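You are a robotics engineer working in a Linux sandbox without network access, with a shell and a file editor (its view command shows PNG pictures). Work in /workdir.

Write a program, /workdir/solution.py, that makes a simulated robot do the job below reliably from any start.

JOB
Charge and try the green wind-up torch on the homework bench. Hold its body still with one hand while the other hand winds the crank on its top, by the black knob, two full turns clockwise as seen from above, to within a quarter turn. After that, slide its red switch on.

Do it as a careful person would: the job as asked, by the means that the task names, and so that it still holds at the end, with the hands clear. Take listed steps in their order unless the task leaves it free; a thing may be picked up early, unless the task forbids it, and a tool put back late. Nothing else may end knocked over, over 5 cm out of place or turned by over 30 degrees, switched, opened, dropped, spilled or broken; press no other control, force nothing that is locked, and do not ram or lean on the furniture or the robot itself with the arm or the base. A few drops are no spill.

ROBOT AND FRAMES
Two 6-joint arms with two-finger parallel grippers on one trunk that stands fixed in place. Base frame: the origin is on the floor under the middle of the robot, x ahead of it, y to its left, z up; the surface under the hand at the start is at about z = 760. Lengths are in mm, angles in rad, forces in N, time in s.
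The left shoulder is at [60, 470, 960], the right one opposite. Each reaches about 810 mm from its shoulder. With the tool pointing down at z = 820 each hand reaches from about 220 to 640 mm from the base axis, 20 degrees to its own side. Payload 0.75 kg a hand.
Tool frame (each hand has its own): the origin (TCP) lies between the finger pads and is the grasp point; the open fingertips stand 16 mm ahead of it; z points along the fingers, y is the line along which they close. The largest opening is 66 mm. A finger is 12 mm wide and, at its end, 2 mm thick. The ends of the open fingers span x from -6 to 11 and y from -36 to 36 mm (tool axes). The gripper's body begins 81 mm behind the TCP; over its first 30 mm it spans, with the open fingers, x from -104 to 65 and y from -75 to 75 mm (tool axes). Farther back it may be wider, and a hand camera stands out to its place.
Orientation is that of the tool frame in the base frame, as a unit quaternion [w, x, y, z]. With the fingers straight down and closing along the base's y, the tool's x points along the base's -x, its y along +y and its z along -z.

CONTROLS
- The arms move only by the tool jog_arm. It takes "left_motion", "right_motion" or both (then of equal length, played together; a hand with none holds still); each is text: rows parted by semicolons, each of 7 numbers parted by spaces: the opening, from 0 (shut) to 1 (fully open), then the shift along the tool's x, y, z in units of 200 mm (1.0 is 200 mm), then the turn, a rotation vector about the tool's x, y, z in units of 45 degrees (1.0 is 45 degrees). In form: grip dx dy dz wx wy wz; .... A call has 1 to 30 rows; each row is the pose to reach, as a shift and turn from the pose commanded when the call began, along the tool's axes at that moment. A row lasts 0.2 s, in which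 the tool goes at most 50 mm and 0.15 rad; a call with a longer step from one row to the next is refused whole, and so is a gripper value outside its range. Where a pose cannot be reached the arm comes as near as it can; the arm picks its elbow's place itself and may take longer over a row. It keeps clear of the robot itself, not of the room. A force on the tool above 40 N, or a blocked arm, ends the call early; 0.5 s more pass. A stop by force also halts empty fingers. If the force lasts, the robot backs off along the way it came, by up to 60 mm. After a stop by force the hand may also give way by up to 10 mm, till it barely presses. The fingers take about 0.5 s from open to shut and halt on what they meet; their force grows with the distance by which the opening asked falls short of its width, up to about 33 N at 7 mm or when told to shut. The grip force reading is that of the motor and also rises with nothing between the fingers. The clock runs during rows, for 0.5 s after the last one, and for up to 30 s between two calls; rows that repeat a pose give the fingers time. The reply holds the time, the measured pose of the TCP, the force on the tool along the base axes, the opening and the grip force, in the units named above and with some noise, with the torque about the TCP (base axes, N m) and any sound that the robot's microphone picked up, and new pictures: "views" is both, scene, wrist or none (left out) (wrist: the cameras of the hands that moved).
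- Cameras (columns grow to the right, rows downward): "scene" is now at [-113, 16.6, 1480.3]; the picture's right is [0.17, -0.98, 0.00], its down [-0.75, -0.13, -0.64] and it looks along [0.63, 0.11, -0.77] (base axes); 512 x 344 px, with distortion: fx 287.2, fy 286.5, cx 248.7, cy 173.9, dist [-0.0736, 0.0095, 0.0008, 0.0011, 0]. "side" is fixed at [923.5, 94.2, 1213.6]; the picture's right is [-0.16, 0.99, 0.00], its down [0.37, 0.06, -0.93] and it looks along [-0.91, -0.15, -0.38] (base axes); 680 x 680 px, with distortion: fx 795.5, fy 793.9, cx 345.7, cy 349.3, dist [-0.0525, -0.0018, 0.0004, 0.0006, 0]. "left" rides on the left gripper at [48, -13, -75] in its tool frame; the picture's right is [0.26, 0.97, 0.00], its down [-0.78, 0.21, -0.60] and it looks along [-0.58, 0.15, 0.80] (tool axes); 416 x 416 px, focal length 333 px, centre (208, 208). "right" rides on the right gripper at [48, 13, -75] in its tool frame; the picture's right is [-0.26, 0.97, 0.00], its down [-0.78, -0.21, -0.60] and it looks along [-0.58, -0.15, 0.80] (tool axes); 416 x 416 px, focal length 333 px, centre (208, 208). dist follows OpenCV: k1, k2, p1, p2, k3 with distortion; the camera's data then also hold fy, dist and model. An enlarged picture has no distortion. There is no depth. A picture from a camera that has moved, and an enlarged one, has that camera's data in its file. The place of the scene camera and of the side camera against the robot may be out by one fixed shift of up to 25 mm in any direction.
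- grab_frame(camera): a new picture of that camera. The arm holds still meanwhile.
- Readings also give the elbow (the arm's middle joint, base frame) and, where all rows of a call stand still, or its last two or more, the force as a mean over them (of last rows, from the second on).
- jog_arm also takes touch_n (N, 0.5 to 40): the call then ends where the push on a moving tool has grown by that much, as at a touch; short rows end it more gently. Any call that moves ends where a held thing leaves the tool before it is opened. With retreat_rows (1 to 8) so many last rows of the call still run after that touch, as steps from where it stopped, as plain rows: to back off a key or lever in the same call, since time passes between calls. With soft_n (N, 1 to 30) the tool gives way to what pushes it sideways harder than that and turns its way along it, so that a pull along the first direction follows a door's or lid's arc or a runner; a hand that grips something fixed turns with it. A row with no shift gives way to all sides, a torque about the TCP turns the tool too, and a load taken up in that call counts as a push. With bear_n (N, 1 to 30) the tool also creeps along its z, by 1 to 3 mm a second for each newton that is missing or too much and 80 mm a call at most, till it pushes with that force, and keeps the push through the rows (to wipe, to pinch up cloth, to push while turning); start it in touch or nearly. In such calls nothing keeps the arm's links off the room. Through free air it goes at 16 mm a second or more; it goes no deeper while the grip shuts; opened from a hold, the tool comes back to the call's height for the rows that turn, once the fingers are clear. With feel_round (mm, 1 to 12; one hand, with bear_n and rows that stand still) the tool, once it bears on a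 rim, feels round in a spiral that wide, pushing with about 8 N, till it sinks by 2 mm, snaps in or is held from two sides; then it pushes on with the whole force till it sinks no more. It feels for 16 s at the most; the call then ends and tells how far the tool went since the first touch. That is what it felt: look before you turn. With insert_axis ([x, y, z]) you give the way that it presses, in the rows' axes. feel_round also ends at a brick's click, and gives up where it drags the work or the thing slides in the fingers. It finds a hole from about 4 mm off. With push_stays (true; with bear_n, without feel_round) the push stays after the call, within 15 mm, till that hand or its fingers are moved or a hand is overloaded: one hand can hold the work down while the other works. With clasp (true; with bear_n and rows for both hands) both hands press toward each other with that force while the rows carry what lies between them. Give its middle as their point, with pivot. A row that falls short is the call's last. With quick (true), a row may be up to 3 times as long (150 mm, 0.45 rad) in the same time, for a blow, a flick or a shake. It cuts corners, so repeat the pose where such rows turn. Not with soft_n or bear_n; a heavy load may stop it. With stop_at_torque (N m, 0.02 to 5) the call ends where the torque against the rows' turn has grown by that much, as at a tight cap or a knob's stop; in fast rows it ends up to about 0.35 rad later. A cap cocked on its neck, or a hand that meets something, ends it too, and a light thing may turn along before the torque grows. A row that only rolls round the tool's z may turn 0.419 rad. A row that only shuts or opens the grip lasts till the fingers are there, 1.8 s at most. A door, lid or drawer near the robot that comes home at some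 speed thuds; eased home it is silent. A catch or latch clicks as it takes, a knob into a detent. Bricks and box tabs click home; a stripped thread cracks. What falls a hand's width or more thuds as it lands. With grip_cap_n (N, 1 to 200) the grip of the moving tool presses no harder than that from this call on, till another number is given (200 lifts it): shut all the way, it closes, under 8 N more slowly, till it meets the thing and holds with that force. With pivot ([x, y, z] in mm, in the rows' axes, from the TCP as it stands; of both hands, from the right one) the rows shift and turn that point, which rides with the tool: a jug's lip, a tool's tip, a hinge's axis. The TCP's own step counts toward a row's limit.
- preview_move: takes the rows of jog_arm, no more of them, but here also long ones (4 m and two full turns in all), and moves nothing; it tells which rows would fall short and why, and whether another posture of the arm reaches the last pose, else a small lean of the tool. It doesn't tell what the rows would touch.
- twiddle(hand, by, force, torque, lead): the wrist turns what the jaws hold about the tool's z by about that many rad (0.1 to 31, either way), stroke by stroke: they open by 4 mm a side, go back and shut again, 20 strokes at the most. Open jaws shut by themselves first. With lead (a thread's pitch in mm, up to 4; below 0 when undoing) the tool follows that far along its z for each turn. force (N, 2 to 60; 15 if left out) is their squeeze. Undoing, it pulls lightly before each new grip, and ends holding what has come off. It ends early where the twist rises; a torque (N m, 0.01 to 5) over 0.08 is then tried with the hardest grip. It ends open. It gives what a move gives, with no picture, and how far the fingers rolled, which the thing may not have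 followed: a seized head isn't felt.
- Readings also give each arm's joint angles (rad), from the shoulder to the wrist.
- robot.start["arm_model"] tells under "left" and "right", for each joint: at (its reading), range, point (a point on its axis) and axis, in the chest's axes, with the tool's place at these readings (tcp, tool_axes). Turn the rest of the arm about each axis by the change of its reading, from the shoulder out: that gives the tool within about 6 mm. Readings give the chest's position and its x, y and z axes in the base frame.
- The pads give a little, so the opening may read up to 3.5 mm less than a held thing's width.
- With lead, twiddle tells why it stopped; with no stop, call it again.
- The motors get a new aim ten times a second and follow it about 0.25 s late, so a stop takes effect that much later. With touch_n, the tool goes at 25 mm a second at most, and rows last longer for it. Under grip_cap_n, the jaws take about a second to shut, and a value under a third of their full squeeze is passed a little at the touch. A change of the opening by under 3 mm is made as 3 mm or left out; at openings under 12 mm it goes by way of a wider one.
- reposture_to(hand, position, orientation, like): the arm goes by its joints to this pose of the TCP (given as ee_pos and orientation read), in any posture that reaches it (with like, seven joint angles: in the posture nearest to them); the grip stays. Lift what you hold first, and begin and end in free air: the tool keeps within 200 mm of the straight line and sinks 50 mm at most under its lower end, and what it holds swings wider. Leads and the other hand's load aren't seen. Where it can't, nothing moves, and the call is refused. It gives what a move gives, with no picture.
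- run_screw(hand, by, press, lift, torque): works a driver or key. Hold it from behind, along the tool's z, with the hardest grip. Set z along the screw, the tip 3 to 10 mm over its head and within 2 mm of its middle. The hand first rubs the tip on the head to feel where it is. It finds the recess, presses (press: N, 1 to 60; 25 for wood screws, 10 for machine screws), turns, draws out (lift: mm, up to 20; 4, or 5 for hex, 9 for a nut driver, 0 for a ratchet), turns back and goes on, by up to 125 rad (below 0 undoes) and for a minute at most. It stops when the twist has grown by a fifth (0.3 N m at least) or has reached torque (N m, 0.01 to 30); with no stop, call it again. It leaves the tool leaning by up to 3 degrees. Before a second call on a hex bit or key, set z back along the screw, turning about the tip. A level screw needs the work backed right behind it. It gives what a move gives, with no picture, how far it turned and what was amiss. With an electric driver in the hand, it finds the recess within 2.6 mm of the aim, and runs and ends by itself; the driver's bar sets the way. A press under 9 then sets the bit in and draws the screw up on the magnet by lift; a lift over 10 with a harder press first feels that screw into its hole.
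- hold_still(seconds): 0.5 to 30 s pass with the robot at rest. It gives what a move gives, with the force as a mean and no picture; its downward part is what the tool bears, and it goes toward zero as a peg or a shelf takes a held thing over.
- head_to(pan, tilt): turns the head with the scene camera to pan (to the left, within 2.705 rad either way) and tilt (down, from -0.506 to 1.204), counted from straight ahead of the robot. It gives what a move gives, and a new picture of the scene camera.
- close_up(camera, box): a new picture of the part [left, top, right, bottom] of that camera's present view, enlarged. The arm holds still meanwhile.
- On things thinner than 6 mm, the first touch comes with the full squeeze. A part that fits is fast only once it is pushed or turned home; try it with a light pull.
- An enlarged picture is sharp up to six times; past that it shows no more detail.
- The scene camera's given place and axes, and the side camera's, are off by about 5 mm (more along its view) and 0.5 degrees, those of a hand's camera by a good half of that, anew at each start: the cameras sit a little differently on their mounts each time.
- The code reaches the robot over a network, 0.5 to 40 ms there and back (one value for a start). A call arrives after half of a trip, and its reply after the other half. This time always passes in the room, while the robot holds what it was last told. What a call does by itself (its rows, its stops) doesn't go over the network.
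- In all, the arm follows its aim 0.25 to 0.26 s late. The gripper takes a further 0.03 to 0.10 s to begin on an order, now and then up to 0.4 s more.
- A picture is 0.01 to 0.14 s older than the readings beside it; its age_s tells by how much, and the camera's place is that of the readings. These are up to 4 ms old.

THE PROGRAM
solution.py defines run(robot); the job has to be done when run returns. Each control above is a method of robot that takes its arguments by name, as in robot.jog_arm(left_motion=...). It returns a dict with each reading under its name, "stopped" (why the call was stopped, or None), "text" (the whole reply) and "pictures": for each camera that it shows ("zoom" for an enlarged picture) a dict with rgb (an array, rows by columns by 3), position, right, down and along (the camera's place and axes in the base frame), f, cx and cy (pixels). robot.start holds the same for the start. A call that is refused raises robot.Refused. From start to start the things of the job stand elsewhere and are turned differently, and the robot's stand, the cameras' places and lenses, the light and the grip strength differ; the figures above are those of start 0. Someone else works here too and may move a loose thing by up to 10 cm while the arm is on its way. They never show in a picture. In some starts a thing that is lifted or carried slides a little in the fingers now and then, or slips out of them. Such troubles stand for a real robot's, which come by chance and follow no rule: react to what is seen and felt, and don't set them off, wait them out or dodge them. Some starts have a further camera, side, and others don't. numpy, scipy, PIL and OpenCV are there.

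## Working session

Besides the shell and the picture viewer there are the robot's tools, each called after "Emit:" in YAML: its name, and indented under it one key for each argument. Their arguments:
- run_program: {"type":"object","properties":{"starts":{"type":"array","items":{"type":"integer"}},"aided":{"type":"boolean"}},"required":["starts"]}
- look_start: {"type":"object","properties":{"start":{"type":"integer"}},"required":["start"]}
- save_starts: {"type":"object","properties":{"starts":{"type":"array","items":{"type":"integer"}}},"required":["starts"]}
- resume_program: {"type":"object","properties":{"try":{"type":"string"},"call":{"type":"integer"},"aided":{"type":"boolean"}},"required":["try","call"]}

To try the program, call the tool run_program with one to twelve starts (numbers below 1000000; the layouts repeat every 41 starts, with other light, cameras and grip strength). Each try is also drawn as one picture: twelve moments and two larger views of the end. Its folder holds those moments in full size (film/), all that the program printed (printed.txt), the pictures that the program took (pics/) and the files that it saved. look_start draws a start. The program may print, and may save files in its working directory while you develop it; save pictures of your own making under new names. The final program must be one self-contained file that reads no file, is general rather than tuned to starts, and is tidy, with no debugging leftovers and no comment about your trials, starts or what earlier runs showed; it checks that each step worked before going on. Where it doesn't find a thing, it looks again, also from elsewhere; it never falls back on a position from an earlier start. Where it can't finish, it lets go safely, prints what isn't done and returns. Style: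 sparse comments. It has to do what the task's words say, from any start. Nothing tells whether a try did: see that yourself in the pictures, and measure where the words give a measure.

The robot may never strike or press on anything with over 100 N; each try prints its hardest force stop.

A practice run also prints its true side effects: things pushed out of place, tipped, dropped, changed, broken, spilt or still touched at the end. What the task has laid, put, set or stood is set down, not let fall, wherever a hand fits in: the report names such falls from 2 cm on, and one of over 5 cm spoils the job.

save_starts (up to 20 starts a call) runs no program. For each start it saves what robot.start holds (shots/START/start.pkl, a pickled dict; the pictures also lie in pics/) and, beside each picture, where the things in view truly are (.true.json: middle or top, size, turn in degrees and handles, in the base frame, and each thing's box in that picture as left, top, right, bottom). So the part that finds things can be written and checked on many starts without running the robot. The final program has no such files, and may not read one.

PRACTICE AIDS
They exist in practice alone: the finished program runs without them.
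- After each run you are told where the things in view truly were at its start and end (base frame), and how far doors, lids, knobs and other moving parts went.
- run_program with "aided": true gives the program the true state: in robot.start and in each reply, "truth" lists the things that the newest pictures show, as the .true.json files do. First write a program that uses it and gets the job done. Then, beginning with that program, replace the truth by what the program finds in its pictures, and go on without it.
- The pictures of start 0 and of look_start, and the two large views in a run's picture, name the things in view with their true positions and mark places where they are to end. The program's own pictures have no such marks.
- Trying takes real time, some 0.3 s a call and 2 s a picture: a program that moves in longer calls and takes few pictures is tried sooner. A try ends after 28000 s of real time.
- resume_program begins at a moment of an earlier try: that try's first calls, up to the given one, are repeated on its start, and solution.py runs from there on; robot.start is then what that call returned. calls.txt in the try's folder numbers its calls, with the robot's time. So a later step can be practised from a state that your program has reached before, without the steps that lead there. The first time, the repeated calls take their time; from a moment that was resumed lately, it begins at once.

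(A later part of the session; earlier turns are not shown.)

```bash
cd /workdir && cat src/25_plan.py src/30_arms.py
```

```text
# ---------------------------------------------------------------- where and how to take the torch

HOVER, NEAR, LIFT = 100.0, 45.0, 12.0
FRONT_GRIP = grip_pose((-36, 0, 22), 0, rad(40))
REAR_GRIP = grip_pose((62, 0, 22), np.pi, rad(40))
SWITCH_FACE = SWITCH[0] - SWITCH_HALF[0]


def knob_grip(crank, yaw=0.0):
    return grip_pose(knob_at(crank) + [0, 0, 76], np.pi + yaw, rad(40), PAD - [1.5, 0, 1.3])


def thumb(x, height):
    """Shut fingers with their leading edge at x and their lowest corner at a height over the body."""
    return grip_pose((x, SWITCH[1], BODY_TOP + height + 4), 0, rad(25), np.array([8.9, 0, 15.5]))


def vantage(grip):
    """A pose above a grip from which the hand's camera sees the torch between the fingers."""
    sight = grip[:3, :3] @ [44, 0, -85]
    back = sight[:2] * min(HOVER / sight[2], 110 / np.linalg.norm(sight[:2]))
    return pose(position=(*back, HOVER)) @ grip


FRONT_POSES = [FRONT_GRIP, vantage(FRONT_GRIP), thumb(SWITCH_FACE - 8, 0), thumb(SWITCH_FACE + 18, 0)]
REAR_POSES = [REAR_GRIP, vantage(REAR_GRIP)] + [knob_grip(a) for a in rad(np.arange(0, 360, 45))]
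UPRIGHT_GRIPS = [grip_pose((0, 0, 22), pointing, 0) for pointing in (0, np.pi)]
YAWS = rad([15, 45, 70, 80, 90, 100, 110, 135, 165])
PLACES = lying(*corners(range(320, 541, 15), range(-180, 181, 20), np.r_[YAWS, -YAWS]).T)


def reach_room(hand, frames, poses):
    return joint_room(inverse(hand, frames[:, None] @ np.array(poses))).min(1)


def front_hand(frame):
    return "right" if heading(frame) > 0 else "left"


def work_room(frames):
    """The joint room that the tightest step of the job leaves, for each place of the torch."""
    rooms = [np.minimum(reach_room(hand, frames, FRONT_POSES), reach_room(OTHER[hand], frames, REAR_POSES))
             for hand in ("right", "left")]
    return np.where(heading(frames) > 0, *rooms)


def plan_stroke(hand, torch, crank, most):
    """Hand poses for a long stroke that the arm has room for. The knob doesn't spin, so the hand turns with it."""
    strokes = []
    for length in np.minimum(rad([20, 30, 40, 50, 60]), most):
        for first in np.arange(length - rad(35), rad(35.1), rad(5)):
            poses = [knob_grip(crank - gone, first - gone) for gone in np.linspace(0, length, 7)]
            room = reach_room(hand, torch[None], poses)[0]
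            strokes.append((length + 10 * min(room, 0.12) + room - 0.1 * abs(first - length / 2), length, poses))
    return max(strokes, key=lambda stroke: stroke[0])[1:]


def misses_crank(grip, crank, margin=7.0):
    """Whether the open hand can come straight down to a grip without meeting the crank."""
    parts = torch_parts(np.eye(4), crank, 0)
    dots = np.vstack([parts["knob"][0, ::10], parts["hub"][0, ::20], parts["lever"][0]])
    dots = np.vstack([dots - [0, 0, drop] for drop in (0, 12, 24, 36)])
    local = apply(np.linalg.inv(grip), dots)
    faces = [ConvexHull(part).equations for part in hand_parts(66)]
    return all((local @ f[:, :3].T + f[:, 3]).max(1).min() > margin for f in faces)


def carrying_grips(crank):
    grips = [grip_pose((x, 0, 22), pointing, rad(tilt)) for x in (-45, -25, -5, 62)
             for pointing in (0, np.pi) for tilt in range(-30, 51, 10)]
    return [grip for grip in grips if misses_crank(grip, crank)]


class Bench:
    """A plan of the bench top from the scene camera: distances to its edge, to paper and to standing things."""
    CELL = 5.0
    SLAB = 22.0  # The slab's front face looks like so much more of its top.

    def __init__(self, view, sighting):
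        self.origin = np.array([100.0, -900.0])
        x, y = np.meshgrid(np.arange(170) * self.CELL, np.arange(360) * self.CELL)
        pixels = view.project(np.stack([x + self.origin[0], y + self.origin[1], np.full(x.shape, BENCH)], -1))
        parts = torch_parts(sighting.frame, sighting.crank, 0).values()
        own = view.sample(pixels, np.any([view.region(shape[0], 4) for shape in parts], 0)) > 0
        colours = view.sample(pixels)
        wood, light = is_wood(colours), colours.sum(-1)
        usual = np.median(light[wood])
        nearby = (self.distance(own) < 220) | (np.hypot(x + self.origin[0] - 450, y + self.origin[1]) < 420)
        lit = self.patches((wood & nearby & (light > 0.8 * usual)) | own, 7)
        top = self.filled([np.vstack([c for c in lit if cv2.contourArea(c) > 300])], x.shape)
        white = (colours.min(-1) > 0.3 * usual) & (colours[..., 2] > 0.8 * colours[..., 0])
        paper = self.filled([c for c in self.patches(white, 1) if cv2.contourArea(c) > 120], x.shape)
        self.to_edge = self.distance(~top) - self.distance(top) - self.SLAB
        self.to_paper = self.distance(paper)
        flat = wood | own | white | (light > 1.1 * usual) | (self.to_paper < 8)
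        self.to_things = self.distance(~flat & (self.to_edge > 0))

    @staticmethod
    def patches(mask, least):
        mask = cv2.morphologyEx(mask.astype(np.uint8), cv2.MORPH_OPEN, np.ones((least, least), np.uint8))
        return cv2.findContours(mask, cv2.RETR_EXTERNAL, cv2.CHAIN_APPROX_SIMPLE)[0]

    @staticmethod
    def filled(contours, shape):
        mask = np.zeros(shape, np.uint8)
        for contour in contours:
            cv2.fillConvexPoly(mask, cv2.convexHull(contour), 1)
        return mask > 0

    def distance(self, mask):
        return self.CELL * np.minimum(cv2.distanceTransform((~mask).astype(np.uint8), cv2.DIST_L2, 5), 200)

    def lack(self, plan, frames, points, wanted):
        """By how much the worst of some points falls short of a wanted distance, for each frame."""
        cells = np.round((apply(frames, points)[..., :2] - self.origin) / self.CELL).astype(int)
        i, j = np.moveaxis(np.clip(cells, 0, np.array(plan.shape[::-1]) - 1), -1, 0)
        return np.maximum(wanted - plan[j, i], 0).max(-1)

    def hazard(self, frames):
        """The cost of the torch lying at these places."""
        axis = corners(np.linspace(-60, 60, 5), (0,), (0,))
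        return (0.002 * self.lack(self.to_edge, frames, np.zeros((1, 3)), 85)
                + 0.02 * self.lack(self.to_edge, frames, np.zeros((1, 3)), 45)
                + 0.005 * self.lack(self.to_edge, frames, axis, 25)
                + 0.01 * self.lack(self.to_things, frames, axis, 50))

    def crowding(self, frames, grips):
        """The cost of the hand's low parts coming near standing things or the robot's deck."""
        parts = hand_parts(66)
        dots = np.vstack([(part[:, None] + part[None]).reshape(-1, 3) / 2 for part in parts])
        dots = np.unique(np.round(np.vstack([apply(grip, dots) for grip in grips]) / 15), axis=0) * 15
        dots = dots[dots[:, 2] < 100]
        deck = np.maximum(205 - apply(frames, dots)[..., 0], 0).max(-1)
        return 0.004 * self.lack(self.to_things, frames, dots, 30) + 0.01 * deck

    def fitness(self, frames):
        """How well the job can be done with the torch at these places."""
        on_paper = self.lack(self.to_paper, frames, corners(np.linspace(-70, 70, 5), (0,), (0,)), 45)
        return (np.minimum(work_room(frames), 0.24) - self.hazard(frames) - 0.002 * on_paper
                - self.crowding(frames, [FRONT_GRIP, REAR_GRIP]))


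def way_between(start, goals, shares):
    """Frames on the straight way from the start to a goal, or to each of a stack of goals."""
    x, y = (start[k, 3] + (goals[..., k, 3, None] - start[k, 3]) * shares for k in (0, 1))
    return lying(x, y, heading(start) + wrap(heading(goals) - heading(start))[..., None] * shares)


def plan_carry(bench, torch, choices):
    """The best of some (hand, grip) choices with its goal, as (score, hand, grip, goal), or None.

    A goal is a good place for the job or, failing that, one where the torch can be gripped anew.
    """
    fitness = bench.fitness(PLACES)
    regrip = np.max([reach_room(hand, PLACES, [grip]) for hand in HANDS for grip in UPRIGHT_GRIPS], 0)
    worth = np.maximum(fitness, fitness.max() - 0.18 + np.minimum(regrip - 0.25, 0) - bench.hazard(PLACES))
    goals, worth = PLACES[worth > fitness.max() - 0.3], worth[worth > fitness.max() - 0.3]
    ways = way_between(torch, goals, np.linspace(0, 1, 7))
    worth -= bench.hazard(ways).mean(1) + 0.0001 * np.linalg.norm(goals[:, :3, 3] - torch[:3, 3], axis=1)
    worth -= 0.02 * abs(wrap(heading(goals) - heading(torch)))
    best = None
    for hand, grip in choices:
        most = min(reach_room(hand, torch[None], [grip, raised(grip, HOVER), vantage(grip)])[0], 0.15)
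        if most < 0.01:
            continue
        angles = inverse(hand, ways @ grip)
        room = np.minimum(joint_room(angles).min(1), reach_room(hand, goals, [raised(grip, HOVER)]))
        usable = (room > 0.005) & (abs(np.diff(angles, axis=1)).max((1, 2)) < 1.5)
        awkward = 0.0007 * abs(apply(grip, PAD)[0, 0]) + 0.15 * max(-grip[2, 0], 0)
        score = np.where(usable, worth + np.minimum(room, most) - awkward, -np.inf)
        picks = np.argsort(-score)[:60]
        score = score[picks] - bench.crowding(ways[picks], [grip]).max(1)
        if score.max() > (best[0] if best else -np.inf):
            best = score.max(), hand, grip, goals[picks[score.argmax()]]
    return best


# ---------------------------------------------------------------- arms

# Joint reading minus command while a joint turns up (first row) or down; refined as the arm moves.
LAG = np.array([[-4, -12, -8, -4, -2, -8], [4, 26, 9, 4, 9, 8]]) / 1000
LAG_RANGE = np.array([10, 22, 14, 16, 16, 16]) / 1000
STIFFNESS = np.array([180, 190, 245, 100, 100, 50])  # N m/rad


class Rig:
    """The robot with its newest readings."""

    def __init__(self, robot):
        self.robot, self.reading = robot, robot.start
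        self.arms = {hand: Arm(self, hand) for hand in HANDS}

    def send(self, paths, **options):
        """Command poses as they are, for one arm or both together; False if the robot stopped short."""
        legs = [list(zip([arm.aim] + aims, aims)) for arm, aims in paths.items()]
        counts = np.max([[steps_needed(a, b, 45, 0.14) for a, b in leg] for leg in legs], 0)
        poses = [[p for (a, b), count in zip(leg, counts) for p in line(a, b, count)] for leg in legs]
        for first in range(0, counts.sum(), 30):
            for arm, aims in zip(paths, poses):
                options[arm.hand + "_motion"] = arm.rows(aims[first:first + 30])
            self.reading = self.robot.jog_arm(**options)
            short = self.reading["stopped"] or "out of reach" in self.reading["text"]
            for arm, aims in zip(paths, poses):
                arm.aim = arm.read() if short else aims[first:first + 30][-1]
                arm.pushing *= not short
            if short:
                return False
        return True

    def view(self, picture, camera):
        """A picture with its camera where it really is and the hands blanked out."""
        view = View(picture)
        if camera in self.arms:
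            arm = self.arms[camera]
            view.camera = arm.tool() @ pose(position=arm.mount) @ np.linalg.inv(arm.read()) @ view.camera
        for hand, arm in self.arms.items():
            parts = hand_parts(arm.gap())
            for points in parts[:4] if hand == camera else parts:
                view.hide(apply(arm.tool(), points), 0.8 if hand == camera else 4)
        return view

    def photo(self, camera):
        return self.view(self.robot.grab_frame(camera=camera)["pictures"][camera], camera)

    def scene(self, pan, tilt):
        self.reading = self.robot.head_to(pan=pan, tilt=tilt)
        return self.view(self.reading["pictures"]["scene"], "scene")

    def zoom(self, scene, place):
        half = np.array([60, 40])
        middle = np.clip(scene.project(place), half, np.array(scene.hidden.shape[::-1]) - half)
        box = [int(value) for value in np.r_[middle - half, middle + half]]
        return self.view(self.robot.close_up(camera="scene", box=box)["pictures"]["zoom"], "scene")


class Arm:
    """One arm. The poses that it takes and gives are where the fingers really are, as far as is known."""

    def __init__(self, rig, hand):
        self.rig, self.hand = rig, hand
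        self.aim, self.opening = self.read(), 1.0
        self.lag, self.pushing, self.way = LAG.copy(), np.zeros(6), np.zeros(6)
        self.twist, self.offset, self.mount = np.eye(3), np.zeros(3), np.zeros(3)

    def read(self):
        w, x, y, z = self.rig.reading[self.hand + "_orientation"]
        return pose(Rotation.from_quat([x, y, z, w]).as_matrix(), self.rig.reading[self.hand + "_ee_pos"])

    def gap(self):
        return self.rig.reading[self.hand + "_finger_gap"]

    def joints(self):
        return inverse(self.hand, self.read())

    def tool(self):
        read = self.read()
        return pose(self.twist @ read[:3, :3], read[:3, 3] + self.offset)

    def joints_for(self, tool):
        return inverse(self.hand, pose(self.twist.T @ tool[:3, :3], tool[:3, 3] - self.offset))

    def correct(self, tool):
        """Note where the hand really is."""
        read = self.read()
        self.twist, self.offset = tool[:3, :3] @ read[:3, :3].T, tool[:3, 3] - read[:3, 3]

    def rows(self, aims):
        steps = np.linalg.inv(self.aim) @ np.array(aims)
        rows = [np.r_[self.opening, step[:3, 3] / 200, rotvec(step) / rad(45)] for step in steps]
        return "; ".join(" ".join(f"{value:.5f}" for value in row) for row in rows)

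    def send(self, aims, **options):
        return self.rig.send({self: aims}, **options)

    def lead(self, angles, force, point=PAD):
        """How far the joints' commands must lie ahead to exert a force at a point given in the tool's frame."""
        return np.asarray(force) @ jacobian(self.hand, angles, point) / STIFFNESS

    def commands(self, path, leads):
        """The poses to command for a path of joint angles, each joint led by its friction and its load."""
        now, command = self.joints(), inverse(self.hand, self.aim) - self.pushing
        self.way, aims = np.zeros(6), []
        for angles, self.pushing in zip(path, leads):
            moving = abs(angles - now) > 0.0015
            self.way = np.where(moving, np.sign(angles - now), self.way)
            now = np.where(moving, angles, now)
            command = np.where(self.way == 0, command, angles - np.where(self.way > 0, *self.lag))
            aims.append(forward(self.hand, command + self.pushing))
        return aims

    def drive(self, path, free=True):
        """Follow joint angles; in free air, learn the friction from how the joints trail."""
        done = self.send(self.commands(path, np.zeros((len(path), 6))))
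        if done and free:
            trailing = np.clip(self.joints() - inverse(self.hand, self.aim), LAG - LAG_RANGE, LAG + LAG_RANGE)
            self.lag = np.where([self.way > 0, self.way < 0], trailing, self.lag)
        return done

    def swing(self, target):
        """Go to a pose joint by joint, through free air."""
        start, end = self.joints(), self.joints_for(target)
        count = int(np.ceil(max(abs(end - start) * [14, 14, 14, 9, 9, 9]))) + 3
        shares = (1 - np.cos(np.pi * np.arange(1, count + 1) / count)) / 2
        return self.drive([start + (end - start) * share for share in shares])

    def move(self, target, step=12.0, free=True):
        path = line(self.tool(), target, steps_needed(self.tool(), target, step, step / 200))
        return self.drive([self.joints_for(p) for p in path], free)

    def settle(self, target, tolerance=1.5):
        """Take up what friction left over; gives the distance that remains."""
        for _ in range(3):
            distance, angle = apart(self.tool(), target)
            if distance < tolerance and angle < 0.02 or not self.drive([self.joints_for(target)] * 2):
                break
        return apart(self.tool(), target)[0]

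    def grip(self, gap, force=200):
        self.opening = gap / 66
        self.send([self.aim] * 3, grip_cap_n=force)
        return self.gap()

    def press(self, force):
        """Bear straight down, with every joint midway in its friction so that it resists both ways."""
        angles = self.joints()
        self.pushing = self.lead(angles, (0, 0, -force))
        self.send([forward(self.hand, angles - self.lag.mean(0) + self.pushing * share) for share in (0.4, 0.7, 1)])

    def rise(self, height):
        """Go straight up until the fingers are at least so high over the bench."""
        lacking = BENCH + height - self.tool()[2, 3]
        if lacking > 5:
            self.move(raised(self.tool(), lacking), 15)

    def park(self):
        place = pose(turn(y=np.pi), (300, -380 * HANDS[self.hand], 1080))
        if apart(self.tool(), place)[0] > 40:
            self.rise(130)
            self.swing(place)
```

```bash
cd /workdir && cat src/40_job.py dev/hooks.py dev/mk.sh; ls src
```

```text
# ---------------------------------------------------------------- the job

ANY_YAW, SAME_YAW = rad(np.arange(0, 360, 10)), rad(np.arange(-20, 21, 10))
HEAD_POSES = [(0.0, 0.85), (-0.5, 0.8), (0.5, 0.8), (0.0, 0.6), (0.0, 1.05), (-1.0, 0.85), (1.0, 0.85)]
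WINDING = rad(728)
HOLD_DOWN = 20


class Job:
    def __init__(self, robot):
        self.rig = Rig(robot)
        self.arms = self.rig.arms
        self.to_do = ["hold the torch and wind its crank two turns", "slide the switch on"]
        self.scene = self.bench = self.torch = self.crank = self.slide = None
        self.holder = None

    def do(self):
        self.prepare()
        front, rear = self.take_hold()
        self.wind(front, rear)
        self.to_do.pop(0)
        self.switch_on(front, rear)
        self.to_do.pop(0)

    def prepare(self):
        for hand, arm in self.arms.items():
            offset = mount_offset(View(self.rig.robot.start["pictures"][hand]), arm.read(), arm.gap())
            arm.park()
            if offset is None:
                offset = mount_offset(View(self.rig.robot.grab_frame(camera=hand)["pictures"][hand]), arm.read(), arm.gap())
            if offset is not None:
                arm.mount = offset

    # ---- looking

    def survey(self):
        """Find the torch and map the bench with the head camera, the hands out of the way."""
        for arm in self.arms.values():
            arm.park()
        for pan, tilt in HEAD_POSES:
            self.scene = self.rig.scene(pan, tilt)
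            for place in green_places(self.scene)[:3]:
                seen = search(self.rig.zoom(self.scene, place), Sighting(lying(*place[:2], 0), 0, 0), 45, ANY_YAW, (1, 0.3, 180, 8))
                if seen:
                    self.torch, self.crank, self.slide = levelled(seen.frame), seen.crank, 0
                    self.bench = Bench(self.scene, seen)
                    return
        raise Unfinished("the torch is not in sight")

    def sight(self, arm, reach, slack):
        """Look for the torch with a hand's camera, and bring the hand's and the torch's place into agreement."""
        seen = search(self.rig.photo(arm.hand), Sighting(self.torch, self.crank, self.slide), reach + 20, SAME_YAW, slack)
        if seen is None or apart(levelled(seen.frame), self.torch)[0] > reach:
            return None
        if self.holder is None:
            self.torch = levelled(seen.frame)
        arm.correct(self.torch @ np.linalg.inv(seen.frame) @ arm.tool())
        if seen.shows_crank():
            self.crank += wrap(seen.crank - self.crank)
        return seen

    def inspect(self, arm, grip):
        arm.rise(110)
        arm.swing(self.torch @ vantage(grip))
        return self.sight(arm, 45, (8, 3, 4, 0.5))

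    # ---- gripping

    def descend(self, arm, grip, heights=(80, 38)):
        """Lower the open hand to a grip; False if the torch is no longer there or something is in the way."""
        for height in heights:
            arm.move(self.torch @ raised(grip, height))
            if not self.sight(arm, 12, (3, 1, 4, 0.5)):
                return False
        arm.settle(self.torch @ raised(grip, heights[-1]), 2.5)
        return arm.move(self.torch @ grip, 8) and arm.settle(self.torch @ grip) < 6

    def grasp(self, arm, grip):
        if self.descend(arm, grip) and abs(arm.grip(0) - BODY_WIDTH + 1.5) < 4:
            return True
        self.release(arm)
        return False

    def release(self, arm):
        if arm.opening < 1:
            arm.grip(66)
        if self.holder is arm:
            self.holder = None
        arm.rise(110)

    def carry(self, arm, grip, goal):
        """Move the gripped torch just above the bench to a goal and set it down."""
        count = int(max(np.array(apart(self.torch, goal)) / [12, 0.06])) + 2
        way = way_between(self.torch, goal, np.arange(1, count + 1) / count)
        arm.move(self.torch @ raised(grip, LIFT), 6, free=False)
        for first in range(0, count, 10):
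            done = arm.drive([arm.joints_for(frame @ raised(grip, LIFT)) for frame in way[first:first + 10]], free=False)
            if not done or arm.gap() < BODY_WIDTH - 10:
                break
        self.torch = levelled(arm.tool() @ np.linalg.inv(grip))
        arm.move(self.torch @ raised(grip, -3), 4, free=False)
        self.release(arm)

    def take_hold(self):
        """Have one hand hold the front of the body, at a place where both hands can work."""
        lost = True
        for attempt in range(10):
            if lost:
                self.survey()
            surveyed, lost = self.torch if lost else None, True
            fitness = self.bench.fitness(self.torch[None])[0]
            good = fitness > self.bench.fitness(PLACES).max() - 0.08 - 0.02 * attempt
            if good and work_room(self.torch[None])[0] > 0.02:
                hand, grip, goal = front_hand(self.torch), FRONT_GRIP, None
            else:
                plan = plan_carry(self.bench, self.torch, itertools.product(HANDS, carrying_grips(self.crank)))
                if plan is None:
                    raise Unfinished("the torch lies out of reach")
                _, hand, grip, goal = plan
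            arm, other = self.arms[hand], self.arms[OTHER[hand]]
            other.park()
            if not self.inspect(arm, grip):
                continue
            if surveyed is not None:
                self.bench.origin += self.torch[:2, 3] - surveyed[:2, 3]
            if goal is not None:
                plan = plan_carry(self.bench, self.torch, [(hand, grip)])
                goal = plan and plan[3]
            if not self.grasp(arm, grip):
                continue
            self.holder = arm
            self.sight(arm, 12, (3, 1, 4, 0.5))
            if goal is None:
                arm.press(HOLD_DOWN)
                return arm, other
            self.carry(arm, grip, goal)
            lost = False
        raise Unfinished("could not get hold of the torch")

    # ---- winding

    def wind(self, front, rear):
        if not self.inspect(rear, raised(REAR_GRIP, 20)):
            raise Unfinished("lost sight of the crank")
        end = self.crank - WINDING
        length, poses = plan_stroke(rear.hand, self.torch, self.crank, WINDING)
        if not self.descend(rear, poses[0], (32,)):
            raise Unfinished("no knob")
        for _ in range(60):
            rear.grip(0)
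            rear.drive([rear.joints_for(self.torch @ p) for p in poses[1:]], free=False)
            self.crank -= length
            PEEK(self, front, rear)
            rear.grip(50)
            length, poses = plan_stroke(rear.hand, self.torch, self.crank, rad(60))
            rear.move(self.torch @ raised(poses[0], 3), 25)
            self.sight(rear, 12, (3, 1, 40, 0.5))
            if self.crank < end + rad(8):
                break
            length, poses = plan_stroke(rear.hand, self.torch, self.crank, self.crank - end)
            rear.move(self.torch @ poses[0], 25)
            rear.settle(self.torch @ poses[0], 2)
        self.release(rear)

    # ---- the switch

    def switch_on(self, front, rear):
        if not (self.inspect(rear, REAR_GRIP) and self.grasp(rear, REAR_GRIP)):
            raise Unfinished("no rear grip")
        self.holder = rear
        rear.press(HOLD_DOWN)
        self.release(front)
        for attempt in range(3):
            start = thumb(SWITCH_FACE - 7, 0)
            front.move(self.torch @ raised(start, 50))
            seen = self.sight(front, 15, (3, 1, 4, 8))
            if seen.slide > SWITCH_TRAVEL - 2:
                return
            front.grip(3)
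            front.move(self.torch @ raised(start, 15), 8)
            front.settle(self.torch @ raised(start, 15))
            front.move(self.torch @ start, 4)
            PEEK(self, front, rear)
            self.push(front, rear)
            front.move(self.torch @ raised(start, 5), 8, free=False)
            front.move(self.torch @ raised(start, 30))
            front.grip(66)

    def push(self, front, rear):
        stance, down, home = rear.joints() - rear.lag.mean(0), rear.pushing.copy(), rear.tool()
        held = np.linalg.inv(home) @ self.torch
        for force in (0, 3, 6, 9, 12, 15, 18, 21, 24):
            torch = levelled(rear.tool() @ held)
            at = (np.linalg.inv(torch) @ front.tool())[0, 3] - thumb(0, 0)[0, 3]
            print('    PUSH', force, at - SWITCH_FACE, (np.linalg.inv(torch) @ front.tool())[:3, 3] - thumb(at, 0)[:3, 3], rear.tool()[:3, 3] - home[:3, 3])
            if at > SWITCH_FACE + SWITCH_TRAVEL + 6:
                break
            push = force * torch[:3, 0]
            path = [front.joints_for(torch @ thumb(at + step, 0)) for step in (3, 6)]
            hold = forward(rear.hand, stance + down + rear.lead(stance, -push, apply(held, SWITCH)[0]))
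            if not self.rig.send({front: front.commands(path, [front.lead(q, push) for q in path]), rear: [hold] * 2}):
                break
        PEEK(self, front, rear)
        path = [front.joints_for(torch @ thumb(at - step, 0)) for step in (3, 6)]
        self.rig.send({front: front.commands(path, np.zeros((2, 6))), rear: [forward(rear.hand, stance + down)] * 2})

    def let_go(self):
        for arm in sorted(self.arms.values(), key=lambda arm: arm is self.holder):
            self.release(arm)
            arm.park()


def run(robot):
    job = Job(robot)
    try:
        job.do()
    except (Unfinished, robot.Refused) as reason:
        print(f"Not done: {'; '.join(job.to_do)} ({reason}).")
    job.let_go()

# ======== development hooks
import pickle, time
np.set_printoptions(precision=1, suppress=True, linewidth=220)
LOG = []; MOVES = []
def _draw(view, s, k=2):
    im = np.clip(view.rgb, 0, 255).astype(np.uint8)[..., ::-1].copy()
    im[view.hidden] = im[view.hidden] // 2 + np.array([50, 0, 50], np.uint8)
    im = cv2.resize(im, None, fx=k, fy=k, interpolation=cv2.INTER_CUBIC)
    if s is not None:
        for n, P in torch_parts(s.frame, s.crank, s.slide).items():
            uv = view.project(view.facing(P))
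            H = cv2.convexHull(np.round((uv * k + (k - 1) / 2) * 16).astype(np.int32))
            cv2.polylines(im, [H], True, (255, 255, 0), 1, cv2.LINE_AA, 4)
    return im
def _truth(reply):
    t = {x['name']: x for x in reply.get('truth') or []}
    out = ''
    if 'wind-up torch' in t:
        x = t['wind-up torch']; out += ' T %s yaw %s tilt %s' % (x['centre'], x['yaw'], x['tilt'])
    if 'torch crank' in t: out += ' crank %s' % t['torch crank']['now']
    if 'wind-up torch switch' in t: out += ' sw %s' % t['wind-up torch switch']['now']
    return out
_send = Rig.send
def send(rig, paths, **o):
    r = _send(rig, paths, **o); R = rig.reading
    extra = [l for l in R['text'].split('\n') if any(w in l for w in ('reach', 'sound', 'heard', 'stop', 'clear')) and 'stops so far' not in l]
    for self, aims in paths.items():
        print('  %s t=%.1f rows=%d tool=%s lag=%s F=%s gap=%.1f/%.1f %s %s%s' % (self.hand[0], R['t'], len(aims), self.tool()[:3, 3],
          (1000 * (self.joints() - inverse(self.hand, self.aim))).round().astype(int), R[self.hand + '_contact_force'], self.gap(), R[self.hand + '_grasp_force'], R['stopped'] or '', extra or '', _truth(R)))
    MOVES.append({'hands': [a.hand for a in paths], 'aims': {h: a.aim for h, a in rig.arms.items()}, 'tools': {h: a.tool() for h, a in rig.arms.items()}, 'reply': {k: v for k, v in R.items() if k != 'pictures'}})
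    return r
Rig.send = send
_search = search
def search(view, *a):
    t0 = time.process_time(); s = _search(view, *a); n = len(LOG)
    LOG.append((dict(view.__dict__), (dict(a[0].__dict__),) + a[1:])); cv2.imwrite('fit%02d.jpg' % n, _draw(view, s, 1.5))
    if s is None: print('FIT', n, None)
    else: print('FIT', n, s.frame[:3, 3], 'yaw %.1f' % np.degrees(heading(s.frame)), 'tilt', np.degrees(s.frame[:2, 2]), 'crank %.1f slide %.1f' % (np.degrees(wrap(s.crank)), s.slide), list(s.matched.values()), list(s.sought.values()), s.doubt, '%.1fs' % (time.process_time() - t0))
    return s
_run = run
def run(robot):
    try: _run(robot)
    finally:
        for d, a in LOG: d['rgb'] = d['rgb'].astype(np.uint8)
        pickle.dump(LOG, open('log.pkl', 'wb')); pickle.dump(MOVES, open('moves.pkl', 'wb'))
def PEEK(job, front, rear):
    job.rig.robot.grab_frame(camera=(front if job.holder is rear else rear).hand) if job.holder is rear else None
    print('    PEEK crank %.0f' % (270 - np.degrees(job.crank)), 'rear', apply(np.linalg.inv(job.torch), rear.tool()[:3, 3])[0], 'front', apply(np.linalg.inv(job.torch), front.tool()[:3, 3])[0], job.rig.reading[job.holder.hand + '_contact_force'])
for _name in ('survey', 'inspect', 'descend', 'grasp', 'release', 'carry', 'wind', 'switch_on', 'let_go', 'sight'):
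    def _wrap(name, f):
        def g(self, *a, **k):
            if name != 'sight': print('>>', name, *[x.hand for x in a if isinstance(x, Arm)], *['%s/%.0f/%.0f' % (x[:3, 3], np.degrees(heading(x)), np.degrees(np.arcsin(x[2, 0]))) for x in a if isinstance(x, np.ndarray)])
            r = f(self, *a, **k)
            if name == 'sight' and r: print('    corr', a[0].hand, a[0].offset, np.degrees(rotvec(a[0].twist)))
            return r
        return g
    if hasattr(Job, _name): setattr(Job, _name, _wrap(_name, getattr(Job, _name)))
cd /workdir; cat src/*.py dev/hooks.py > solution.py && python3 -B -c "import solution"
10_geometry.py
20_vision.py
25_plan.py
30_arms.py
40_job.py
```

```bash
cd /workdir && ls runs runs/015* && ls runs/015*/* | head -60
```

```text
runs:
002_start1
005_start0
006_start0
007_start0
008_start1
009_start1
010_start1
011_start1
012_start1
013_start1
014_start1
015_start1

runs/015_start1:
calls.txt
film
film.png
fit00.jpg
fit01.jpg
fit02.jpg
fit03.jpg
fit04.jpg
fit05.jpg
fit06.jpg
fit07.jpg
fit08.jpg
fit09.jpg
fit10.jpg
fit11.jpg
fit12.jpg
fit13.jpg
fit14.jpg
fit15.jpg
fit16.jpg
fit17.jpg
fit18.jpg
fit19.jpg
fit20.jpg
fit21.jpg
fit22.jpg
fit23.jpg
fit24.jpg
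fit25.jpg
fit26.jpg
fit27.jpg
fit28.jpg
log.pkl
moves.pkl
pics
printed.txt
solution.py
runs/015_start1/calls.txt
runs/015_start1/film.png
runs/015_start1/fit00.jpg
runs/015_start1/fit01.jpg
runs/015_start1/fit02.jpg
runs/015_start1/fit03.jpg
runs/015_start1/fit04.jpg
runs/015_start1/fit05.jpg
runs/015_start1/fit06.jpg
runs/015_start1/fit07.jpg
runs/015_start1/fit08.jpg
runs/015_start1/fit09.jpg
runs/015_start1/fit10.jpg
runs/015_start1/fit11.jpg
runs/015_start1/fit12.jpg
runs/015_start1/fit13.jpg
runs/015_start1/fit14.jpg
runs/015_start1/fit15.jpg
runs/015_start1/fit16.jpg
runs/015_start1/fit17.jpg
runs/015_start1/fit18.jpg
runs/015_start1/fit19.jpg
runs/015_start1/fit20.jpg
runs/015_start1/fit21.jpg
runs/015_start1/fit22.jpg
runs/015_start1/fit23.jpg
runs/015_start1/fit24.jpg
runs/015_start1/fit25.jpg
runs/015_start1/fit26.jpg
runs/015_start1/fit27.jpg
runs/015_start1/fit28.jpg
runs/015_start1/log.pkl
runs/015_start1/moves.pkl
runs/015_start1/printed.txt
runs/015_start1/solution.py

runs/015_start1/film:
00_0s.png
01_13s.png
02_29s.png
03_46s.png
04_65s.png
05_84s.png
06_100s.png
07_120s.png
08_143s.png
09_171s.png
10_203s.png
11_233s.png

runs/015_start1/pics:
000_left.json
000_left.png
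000_right.json
000_right.png
000_scene.json
000_scene.png
000_side.json
000_side.png
004_scene.json
```

Emit:
run_program:
  starts: [0,2,3]
  aided: true

```text
start 0: the program crashed; ended at 238 s after 162 calls; force stops 1, the hardest at 40 N; side effects: torch is still touched; picture: runs/016_start0/film.png
truly, at the start (base frame, mm): wind-up torch middle [385.0, -29.0, 782.0], turned -162.0 degrees; torch crank middle [341.0, -19.0, 823.0], turned to -0.0 degrees (shut 0.0, open 360.0); wind-up torch switch middle [425.0, -12.0, 811.0], slid to 0.0 (shut 0.0, open 14.0); reading award middle [430.0, -300.0, 760.0], its own corners [[360.0, -408.0, 760.0], [508.0, -402.0, 760.0], [500.0, -192.0, 760.0], [352.0, -198.0, 760.0]], 100% lying open; rubber stamp middle [615.0, -140.0, 794.0], turned -85.0 degrees
truly, at the end (base frame, mm): wind-up torch middle [417.0, -60.0, 782.0], turned -93.0 degrees; torch crank middle [392.0, -96.0, 823.0], turned to 722.3 degrees (shut 0.0, open 360.0); wind-up torch switch middle [415.0, -16.0, 811.0], slid to 0.0 (shut 0.0, open 14.0); reading award middle [430.0, -300.0, 760.0], its own corners [[360.0, -408.0, 760.0], [508.0, -402.0, 760.0], [500.0, -192.0, 760.0], [352.0, -198.0, 760.0]], 100% lying open; rubber stamp middle [615.0, -140.0, 794.0], turned -85.0 degrees; bench right drawer middle [523.0, -304.0, 647.0], slid to 0.0 (shut 0.0, open 328.0); red ink pad middle [700.0, -155.0, 766.0], turned -90.0 degrees; reading log pad middle [670.0, -295.0, 764.0], turned -92.0 degrees; sums worksheet middle [680.0, 200.0, 760.0], its own corners [[575.0, 274.0, 760.0], [575.0, 126.0, 760.0], [785.0, 126.0, 760.0], [785.0, 274.0, 760.0]], 100% lying open; yellow tape cassette middle [795.0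, -170.0, 769.0], turned -86.0 degrees; battery tester key middle [605.0, 373.0, 779.0], slid to -0.0 (shut 0.0, open 2.0); bench left drawer middle [523.0, 364.0, 647.0], slid to 0.0 (shut 0.0, open 328.0)
truly, parts that move: torch crank turns from 0 (shut) to 360 (open) degrees: -0 at the start, -2.7 to 722.3 on the way, 722.3 at the end; wind-up torch switch slides from 0 (shut) to 14 (open) mm: 0 at the start, 0 to 0 on the way, 0 at the end; battery tester key slides from 0 (shut) to 2 (open) mm: -0 at the start, -0 to -0 on the way, -0 at the end; bench right drawer slides from 0 (shut) to 328 (open) mm: 0 at the start, 0 to 0 on the way, 0 at the end; bench left drawer slides from 0 (shut) to 328 (open) mm: 0 at the start, 0 to 0 on the way, 0 at the end; label maker power key slides from 0 (shut) to 2 (open) mm: -0 at the start, -0 to -0 on the way, -0 at the end; label maker delete key slides from 0 (shut) to 2 (open) mm: -0 at the start, -0 to -0 on the way, -0 at the end; label maker print key slides from 0 (shut) to 2 (open) mm: -0 at the start, -0 to -0 on the way, -0 at the end
6.2, -7.2] gap=65.8/0.0 stopped in row 2 (right hand): the force on the tool passed its limit at 40 N (the readings are from after the stop); the commanded pose is now the measured one ['stopped in row 2 (right hand): the force on the tool passed its limit at 40 N (the readings are from after the stop); the commanded pose is now the measured one'] T [419.0, -59.0, 782.0] yaw -92.0 tilt 0 crank 722.3 sw 0.0
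  r t=229.3 rows=8 tool=[ 445.1 -130.2  783.5] lag=[  1 -37  18  10   0  -7] F=[-7.9, -6.3, 6.1] gap=65.8/0.1   T [419.0, -59.0, 782.0] yaw -92.0 tilt 0 crank 722.3 sw 0.0
  r t=230.3 rows=2 tool=[ 444.  -126.   787.3] lag=[  1 -34  16   0 -10   0] F=[-11.0, -6.9, 3.4] gap=65.8/0.0   T [419.0, -59.0, 782.0] yaw -92.0 tilt 0 crank 722.3 sw 0.0
  r t=231.6 rows=3 tool=[ 444.6 -126.2  787.2] lag=[  0 -34  14  -1 -10   2] F=[-8.7, -7.4, 3.2] gap=54.5/32.9   T [418.0, -59.0, 783.0] yaw -92.0 tilt 0 crank 722.3 sw 0.0
  r t=232.7 rows=3 tool=[ 443.6 -126.7  787.4] lag=[  2 -60 -16  23   3  -5] F=[8.1, 5.2, 12.9] gap=54.5/33.1   T [418.0, -59.0, 783.0] yaw -93.0 tilt 0 crank 722.3 sw 0.0
>> release left
  l t=234.1 rows=3 tool=[425.8 -18.3 783.9] lag=[-21 -65 -10 -49   3  35] F=[0.9, -1.3, 0.3] gap=65.5/0.1   T [417.0, -59.0, 782.0] yaw -93.0 tilt 0 crank 722.3 sw 0.0
  l t=236.0 rows=6 tool=[432.2 -24.1 904.7] lag=[-15 -37  -4 -36   5  22] F=[-1.1, 1.1, -8.0] gap=65.5/0.0   T [417.0, -60.0, 782.0] yaw -93.0 tilt 0 crank 722.3 sw 0.0
  l t=237.7 rows=6 tool=[430.    7.2 900.5] lag=[ -9 -72  12 -31 -13  17] F=[-6.9, 7.7, -2.9] gap=65.5/0.0   T [417.0, -60.0, 782.0] yaw -93.0 tilt 0 crank 722.3 sw 0.0
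FIT 28 [422.7 -70.1 761. ] yaw -91.3 tilt [0.  1.4] crank -86.8 slide 0.6 [56, 15, 26, 0, 0] [56, 20, 29, 0, 0] [0.2 0.1 0.6 0.5 0.7 0.2 4.  0.4] 0.2s
Traceback (most recent call last):
  File "solution.py", line 1108, in run
    try: _run(robot)
         ~~~~^^^^^^^
  File "solution.py", line 1062, in run
    job.do()
    ~~~~~~^^
  File "solution.py", line 868, in do
    self.switch_on(front, rear)
    ~~~~~~~~~~~~~~^^^^^^^^^^^^^
  File "solution.py", line 1119, in g
    r = f(self, *a, **k)
  File "solution.py", line 1023, in switch_on
    if seen.slide > SWITCH_TRAVEL - 2:
       ^^^^^^^^^^
AttributeError: 'NoneType' object has no attribute 'slide'

start 2: the program crashed; ended at 237 s after 175 calls; force stops 2, the hardest at 40 N; side effects: torch is still touched; picture: runs/016_start2/film.png
truly, at the start (base frame, mm): wind-up torch middle [525.0, -38.0, 782.0], turned -118.0 degrees; torch crank middle [486.0, -61.0, 823.0], turned to 0.0 degrees (shut 0.0, open 360.0); wind-up torch switch middle [542.0, 3.0, 811.0], slid to 0.0 (shut 0.0, open 14.0); reading award middle [380.0, -350.0, 760.0], its own corners [[310.0, -458.0, 760.0], [458.0, -452.0, 760.0], [450.0, -242.0, 760.0], [302.0, -248.0, 760.0]], 100% lying open; rubber stamp middle [565.0, -190.0, 794.0], turned -85.0 degrees
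truly, at the end (base frame, mm): wind-up torch middle [498.0, 12.0, 782.0], turned -99.0 degrees; torch crank middle [500.0, -5.0, 823.0], turned to 102.6 degrees (shut 0.0, open 360.0); wind-up torch switch middle [501.0, 55.0, 811.0], slid to 0.0 (shut 0.0, open 14.0); rubber stamp middle [565.0, -190.0, 794.0], turned -85.0 degrees; sums worksheet middle [630.0, 151.0, 760.0], its own corners [[526.0, 226.0, 760.0], [525.0, 78.0, 760.0], [735.0, 76.0, 760.0], [736.0, 224.0, 760.0]], 100% lying open; red ink pad middle [650.0, -205.0, 766.0], turned -90.0 degrees; battery tester key middle [555.0, 323.0, 779.0], slid to -0.0 (shut 0.0, open 2.0); yellow tape cassette middle [745.0, -220.0, 769.0], turned -86.0 degrees; reading award middle [380.0, -350.0, 760.0], its own corners [[310.0, -458.0, 760.0], [458.0, -452.0, 760.0], [450.0, -242.0, 760.0], [302.0, -248.0, 760.0]], 100% lying open; battery tester middle [575.0, 355.0, 775.0], turned -90.0 degrees; reading log pad middle [620.0, -345.0, 764.0], turned -92.0 degrees; rechargeable battery middle [678.0, 324.0, 771.0], turned -90.0 degrees; bench right drawer middle [473.0, -354.0, 647.0], slid to 0.0 (shut 0.0, open 328.0); alkaline battery middle [722.0, 324.0, 771.0], turned -90.0 degrees; bench left drawer middle [473.0, 314.0, 647.0], slid to 0.0 (shut 0.0, open 328.0); battery tray middle [700.0, 355.0, 767.0], turned -90.0 degrees
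truly, parts that move: torch crank turns from 0 (shut) to 360 (open) degrees: 0 at the start, -1.1 to 102.6 on the way, 102.6 at the end; wind-up torch switch slides from 0 (shut) to 14 (open) mm: 0 at the start, 0 to 0 on the way, 0 at the end; battery tester key slides from 0 (shut) to 2 (open) mm: -0 at the start, -0 to -0 on the way, -0 at the end; calculator plus key slides from 0 (shut) to 2 (open) mm: -0 at the start, -0 to -0 on the way, -0 at the end; calculator equals key slides from 0 (shut) to 2 (open) mm: -0 at the start, -0 to -0 on the way, -0 at the end; calculator zero key slides from 0 (shut) to 2 (open) mm: -0 at the start, -0 to -0 on the way, -0 at the end; calculator minus key slides from 0 (shut) to 2 (open) mm: -0 at the start, -0 to -0 on the way, -0 at the end; calculator clear key slides from 0 (shut) to 2 (open) mm: -0 at the start, -0 to -0 on the way, -0 at the end
497.0, 11.0, 783.0] yaw -99.0 tilt 0 crank 102.6 sw 0.0
FIT 30 [476.7  -7.8 761. ] yaw -105.0 tilt [-0.1 -0.1] crank -96.7 slide 0.0 [87, 0, 0, 0, 0] [89, 0, 0, 48, 37] [0.1 0.1 0.4 1.  0.4 0.1 4.  0.5] 0.2s
    corr right [-29.  -19.8   0.5] [-0.7  2.1 -6.4]
  r t=226.7 rows=2 tool=[457.3 -73.6 826.7] lag=[ 4 25 13 11 -7 -7] F=[3.9, 1.6, -8.2] gap=65.5/0.1   T [497.0, 11.0, 783.0] yaw -99.0 tilt 0 crank 102.6 sw 0.0
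  r t=227.6 rows=2 tool=[457.8 -76.3 825. ] lag=[  3  26   2  20  -4 -18] F=[18.9, 13.0, -7.2] gap=65.5/0.1   T [497.0, 11.0, 783.0] yaw -99.0 tilt 0 crank 102.6 sw 0.0
  r t=229.2 rows=5 tool=[456.9 -76.8 787.9] lag=[  2 -17  10   1   7   0] F=[-13.7, -10.0, 7.4] gap=65.5/0.0   T [497.0, 11.0, 783.0] yaw -99.0 tilt 0 crank 102.6 sw 0.0
  r t=230.5 rows=3 tool=[458.1 -76.1 787.9] lag=[  3 -16   9   8   1  -5] F=[-7.4, -6.5, 5.8] gap=54.6/32.2   T [498.0, 12.0, 783.0] yaw -99.0 tilt 0 crank 102.6 sw 0.0
  r t=231.7 rows=3 tool=[458.1 -76.  787.5] lag=[  2 -59 -16  43  -7 -20] F=[10.3, 6.4, 19.2] gap=54.6/31.9   T [498.0, 12.0, 783.0] yaw -99.0 tilt 0 crank 102.6 sw 0.0
>> release left
  l t=233.1 rows=3 tool=[508.2  56.2 786.1] lag=[ 44 -45 -27 -26  -3 -21] F=[12.9, -6.1, -1.2] gap=65.5/0.0   T [498.0, 12.0, 782.0] yaw -99.0 tilt 0 crank 102.6 sw 0.0
  l t=235.0 rows=6 tool=[517.5  50.6 915. ] lag=[ 48 -22 -12 -25  -7 -21] F=[-3.3, 0.5, -9.2] gap=65.5/0.1   T [498.0, 12.0, 782.0] yaw -99.0 tilt 0 crank 102.6 sw 0.0
  l t=236.8 rows=6 tool=[514.4  79.4 901.6] lag=[ 55 -53 -17 -29  -3 -22] F=[-18.8, 12.6, -2.9] gap=65.5/0.1   T [498.0, 12.0, 782.0] yaw -99.0 tilt 0 crank 102.6 sw 0.0
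FIT 31 [495.9  14.  755.4] yaw -101.2 tilt [1.1 0.2] crank -96.7 slide 1.1 [56, 15, 23, 0, 0] [56, 19, 28, 3, 0] [0.2 0.1 0.6 0.5 0.7 0.2 4.  0.5] 0.2s
Traceback (most recent call last):
  File "solution.py", line 1108, in run
    try: _run(robot)
         ~~~~^^^^^^^
  File "solution.py", line 1062, in run
    job.do()
    ~~~~~~^^
  File "solution.py", line 868, in do
    self.switch_on(front, rear)
    ~~~~~~~~~~~~~~^^^^^^^^^^^^^
  File "solution.py", line 1119, in g
    r = f(self, *a, **k)
  File "solution.py", line 1023, in switch_on
    if seen.slide > SWITCH_TRAVEL - 2:
       ^^^^^^^^^^
AttributeError: 'NoneType' object has no attribute 'slide'

start 3: the program ran to its end; ended at 277 s after 201 calls; force stops 2, the hardest at 40 N; side effects: none; picture: runs/016_start3/film.png
truly, at the start (base frame, mm): wind-up torch middle [393.0, -39.0, 782.0], turned 149.0 degrees; torch crank middle [372.0, 0.0, 823.0], turned to 0.0 degrees (shut 0.0, open 360.0); wind-up torch switch middle [433.0, -58.0, 811.0], slid to 0.0 (shut 0.0, open 14.0); reading award middle [330.0, -250.0, 760.0], its own corners [[260.0, -358.0, 760.0], [408.0, -352.0, 760.0], [400.0, -143.0, 760.0], [252.0, -148.0, 760.0]], 100% lying open; rubber stamp middle [515.0, -90.0, 794.0], turned -85.0 degrees; reading log pad middle [570.0, -245.0, 764.0], turned -92.0 degrees; big pink eraser middle [515.0, -385.0, 769.0], turned -82.0 degrees; red ink pad middle [600.0, -105.0, 766.0], turned -90.0 degrees; hundreds rod bottom bead middle [495.0, -505.0, 781.0], slid to -0.0 (shut 0.0, open 23.0); hundreds rod third bead middle [520.0, -505.0, 781.0], slid to -0.0 (shut 0.0, open 23.0); yellow tape cassette middle [695.0, -120.0, 769.0], turned -86.0 degrees; hundreds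 rod second bead middle [544.0, -505.0, 781.0], slid to -0.0 (shut 0.0, open 23.0); hundreds rod top bead middle [569.0, -505.0, 781.0], slid to -0.0 (shut 0.0, open 23.0)
truly, at the end (base frame, mm): wind-up torch middle [386.0, -19.0, 782.0], turned 90.0 degrees; torch crank middle [409.0, 19.0, 823.0], turned to 722.7 degrees (shut 0.0, open 360.0); wind-up torch switch middle [390.0, -48.0, 811.0], slid to 14.0 (shut 0.0, open 14.0); reading award middle [330.0, -250.0, 760.0], its own corners [[260.0, -358.0, 760.0], [408.0, -352.0, 760.0], [400.0, -143.0, 760.0], [252.0, -148.0, 760.0]], 100% lying open; hundreds rod bottom bead middle [495.0, -505.0, 781.0], slid to -0.0 (shut 0.0, open 23.0); big pink eraser middle [515.0, -385.0, 769.0], turned -82.0 degrees; hundreds rod third bead middle [520.0, -505.0, 781.0], slid to -0.0 (shut 0.0, open 23.0); battery tester middle [525.0, 455.0, 775.0], turned -90.0 degrees; tens rod bottom bead middle [495.0, -555.0, 781.0], slid to -0.0 (shut 0.0, open 23.0); hundreds rod second bead middle [544.0, -505.0, 781.0], slid to -0.0 (shut 0.0, open 23.0); tens rod third bead middle [520.0, -555.0, 781.0], slid to -0.0 (shut 0.0, open 23.0); ones rod bottom bead middle [495.0, -605.0, 781.0], slid to -0.0 (shut 0.0, open 23.0); hundreds rod top bead middle [569.0, -505.0, 781.0], slid to -0.0 (shut 0.0, open 23.0); tens rod second bead middle [544.0, -555.0, 781.0], slid to -0.0 (shut 0.0, open 23.0); ones rod third bead middle [520.0, -605.0, 781.0], slid to -0.0 (shut 0.0, open 23.0); tens rod top bead middle [569.0, -555.0, 781.0], slid to -0.0 (shut 0.0, open 23.0)
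truly, parts that move: torch crank turns from 0 (shut) to 360 (open) degrees: 0 at the start, -0.1 to 722.7 on the way, 722.7 at the end; wind-up torch switch slides from 0 (shut) to 14 (open) mm: 0 at the start, 0 to 14 on the way, 14 at the end; hundreds rod bottom bead slides from 0 (shut) to 23 (open) mm: -0 at the start, -0 to -0 on the way, -0 at the end; hundreds rod third bead slides from 0 (shut) to 23 (open) mm: -0 at the start, -0 to -0 on the way, -0 at the end; hundreds rod second bead slides from 0 (shut) to 23 (open) mm: -0 at the start, -0 to -0 on the way, -0 at the end; hundreds rod top bead slides from 0 (shut) to 23 (open) mm: -0 at the start, -0 to -0 on the way, -0 at the end; battery tester key slides from 0 (shut) to 2 (open) mm: -0 at the start, -0 to -0 on the way, -0 at the end; calculator plus key slides from 0 (shut) to 2 (open) mm: -0 at the start, -0 to -0 on the way, -0 at the end
tool passed its limit at 40 N (the readings are from after the stop); the commanded pose is now the measured one'] T [386.0, -19.0, 782.0] yaw 90.0 tilt 0 crank 722.7 sw 14.0
    PEEK crank 1083 rear [74.1 -0.8 27. ] front [-45.5 -13.1  64.4] [-3.2, 4.3, 1.5]
  r t=258.2 rows=2 tool=[399.5 -75.4 829.2] lag=[ 7 25 -4 -8  1 10] F=[13.0, 11.8, -7.1] gap=2.9/0.1   T [386.0, -19.0, 782.0] yaw 90.0 tilt 0 crank 722.7 sw 14.0
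  l t=258.2 rows=2 tool=[398.   50.1 786.7] lag=[  3 -47 -23 -14  12   1] F=[0.5, 1.6, 20.3] gap=54.6/33.0   T [386.0, -19.0, 782.0] yaw 90.0 tilt 0 crank 722.7 sw 14.0
  r t=259.3 rows=3 tool=[397.9 -93.5 833.9] lag=[ 5 24 -1 -1  0 -1] F=[12.8, 11.4, -6.2] gap=2.9/0.1   T [386.0, -19.0, 782.0] yaw 90.0 tilt 0 crank 722.7 sw 14.0
  r t=260.2 rows=2 tool=[401.8 -90.5 862.5] lag=[  3  28   9   9  -7 -12] F=[-0.5, 1.1, -9.1] gap=2.9/0.1   T [386.0, -19.0, 782.0] yaw 90.0 tilt 0 crank 722.7 sw 14.0
  r t=261.8 rows=3 tool=[403.2 -90.5 864.7] lag=[ 3 25  7  2 -8 -3] F=[3.9, 2.9, -6.8] gap=65.9/0.0   T [386.0, -19.0, 782.0] yaw 90.0 tilt 0 crank 722.7 sw 14.0
  r t=262.6 rows=1 tool=[399.6 -92.8 871.2] lag=[ 3 26  4  5 -9 -7] F=[4.7, 5.3, -7.4] gap=65.9/0.1   T [386.0, -19.0, 782.0] yaw 90.0 tilt 0 crank 722.7 sw 14.0
FIT 32 [398.4 -20.4 760.1] yaw 89.8 tilt [ 0. -0.] crank -92.7 slide 15.0 [55, 24, 28, 0, 0] [55, 24, 34, 0, 0] [0.2 0.1 0.5 0.4 0.7 0.2 4.  0.4] 0.2s
    corr right [ 5.8 -2.5  3.6] [-1.3 -0.5 -0.7]
>> let_go
>> release right
  r t=263.7 rows=2 tool=[395.3 -97.  889.9] lag=[  3  24  13   3 -11  -6] F=[-0.1, 0.9, -8.6] gap=65.9/0.2   T [386.0, -19.0, 782.0] yaw 90.0 tilt 0 crank 722.7 sw 14.0
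  r t=268.2 rows=19 tool=[ 295.7 -382.6 1082. ] lag=[-10   1   6  15 -10  -9] F=[11.5, 5.1, 4.2] gap=65.9/0.0   T [386.0, -19.0, 782.0] yaw 90.0 tilt 0 crank 722.7 sw 14.0
>> release left
  l t=269.6 rows=3 tool=[395.2  53.9 775.9] lag=[  3 -30 -22   5   8  -7] F=[-5.1, 3.9, 15.7] gap=65.3/0.1   T [386.0, -19.0, 782.0] yaw 90.0 tilt 0 crank 722.7 sw 14.0
  l t=271.7 rows=7 tool=[395.6  54.7 871.2] lag=[ 3 27  6  1 -3 -2] F=[1.1, 0.0, -9.7] gap=65.6/0.0   T [386.0, -19.0, 782.0] yaw 90.0 tilt 0 crank 722.7 sw 14.0
  l t=272.6 rows=2 tool=[394.7  53.2 889.8] lag=[-1 30  2  5 -1 -3] F=[-0.1, -1.1, -10.0] gap=65.6/0.1   T [386.0, -19.0, 782.0] yaw 90.0 tilt 0 crank 722.7 sw 14.0
  l t=277.4 rows=15 tool=[ 296.   381.9 1082.2] lag=[ 12   5   0 -14  -6   5] F=[10.8, -5.3, 4.8] gap=65.6/0.0   T [386.0, -19.0, 782.0] yaw 90.0 tilt 0 crank 722.7 sw 14.0
```

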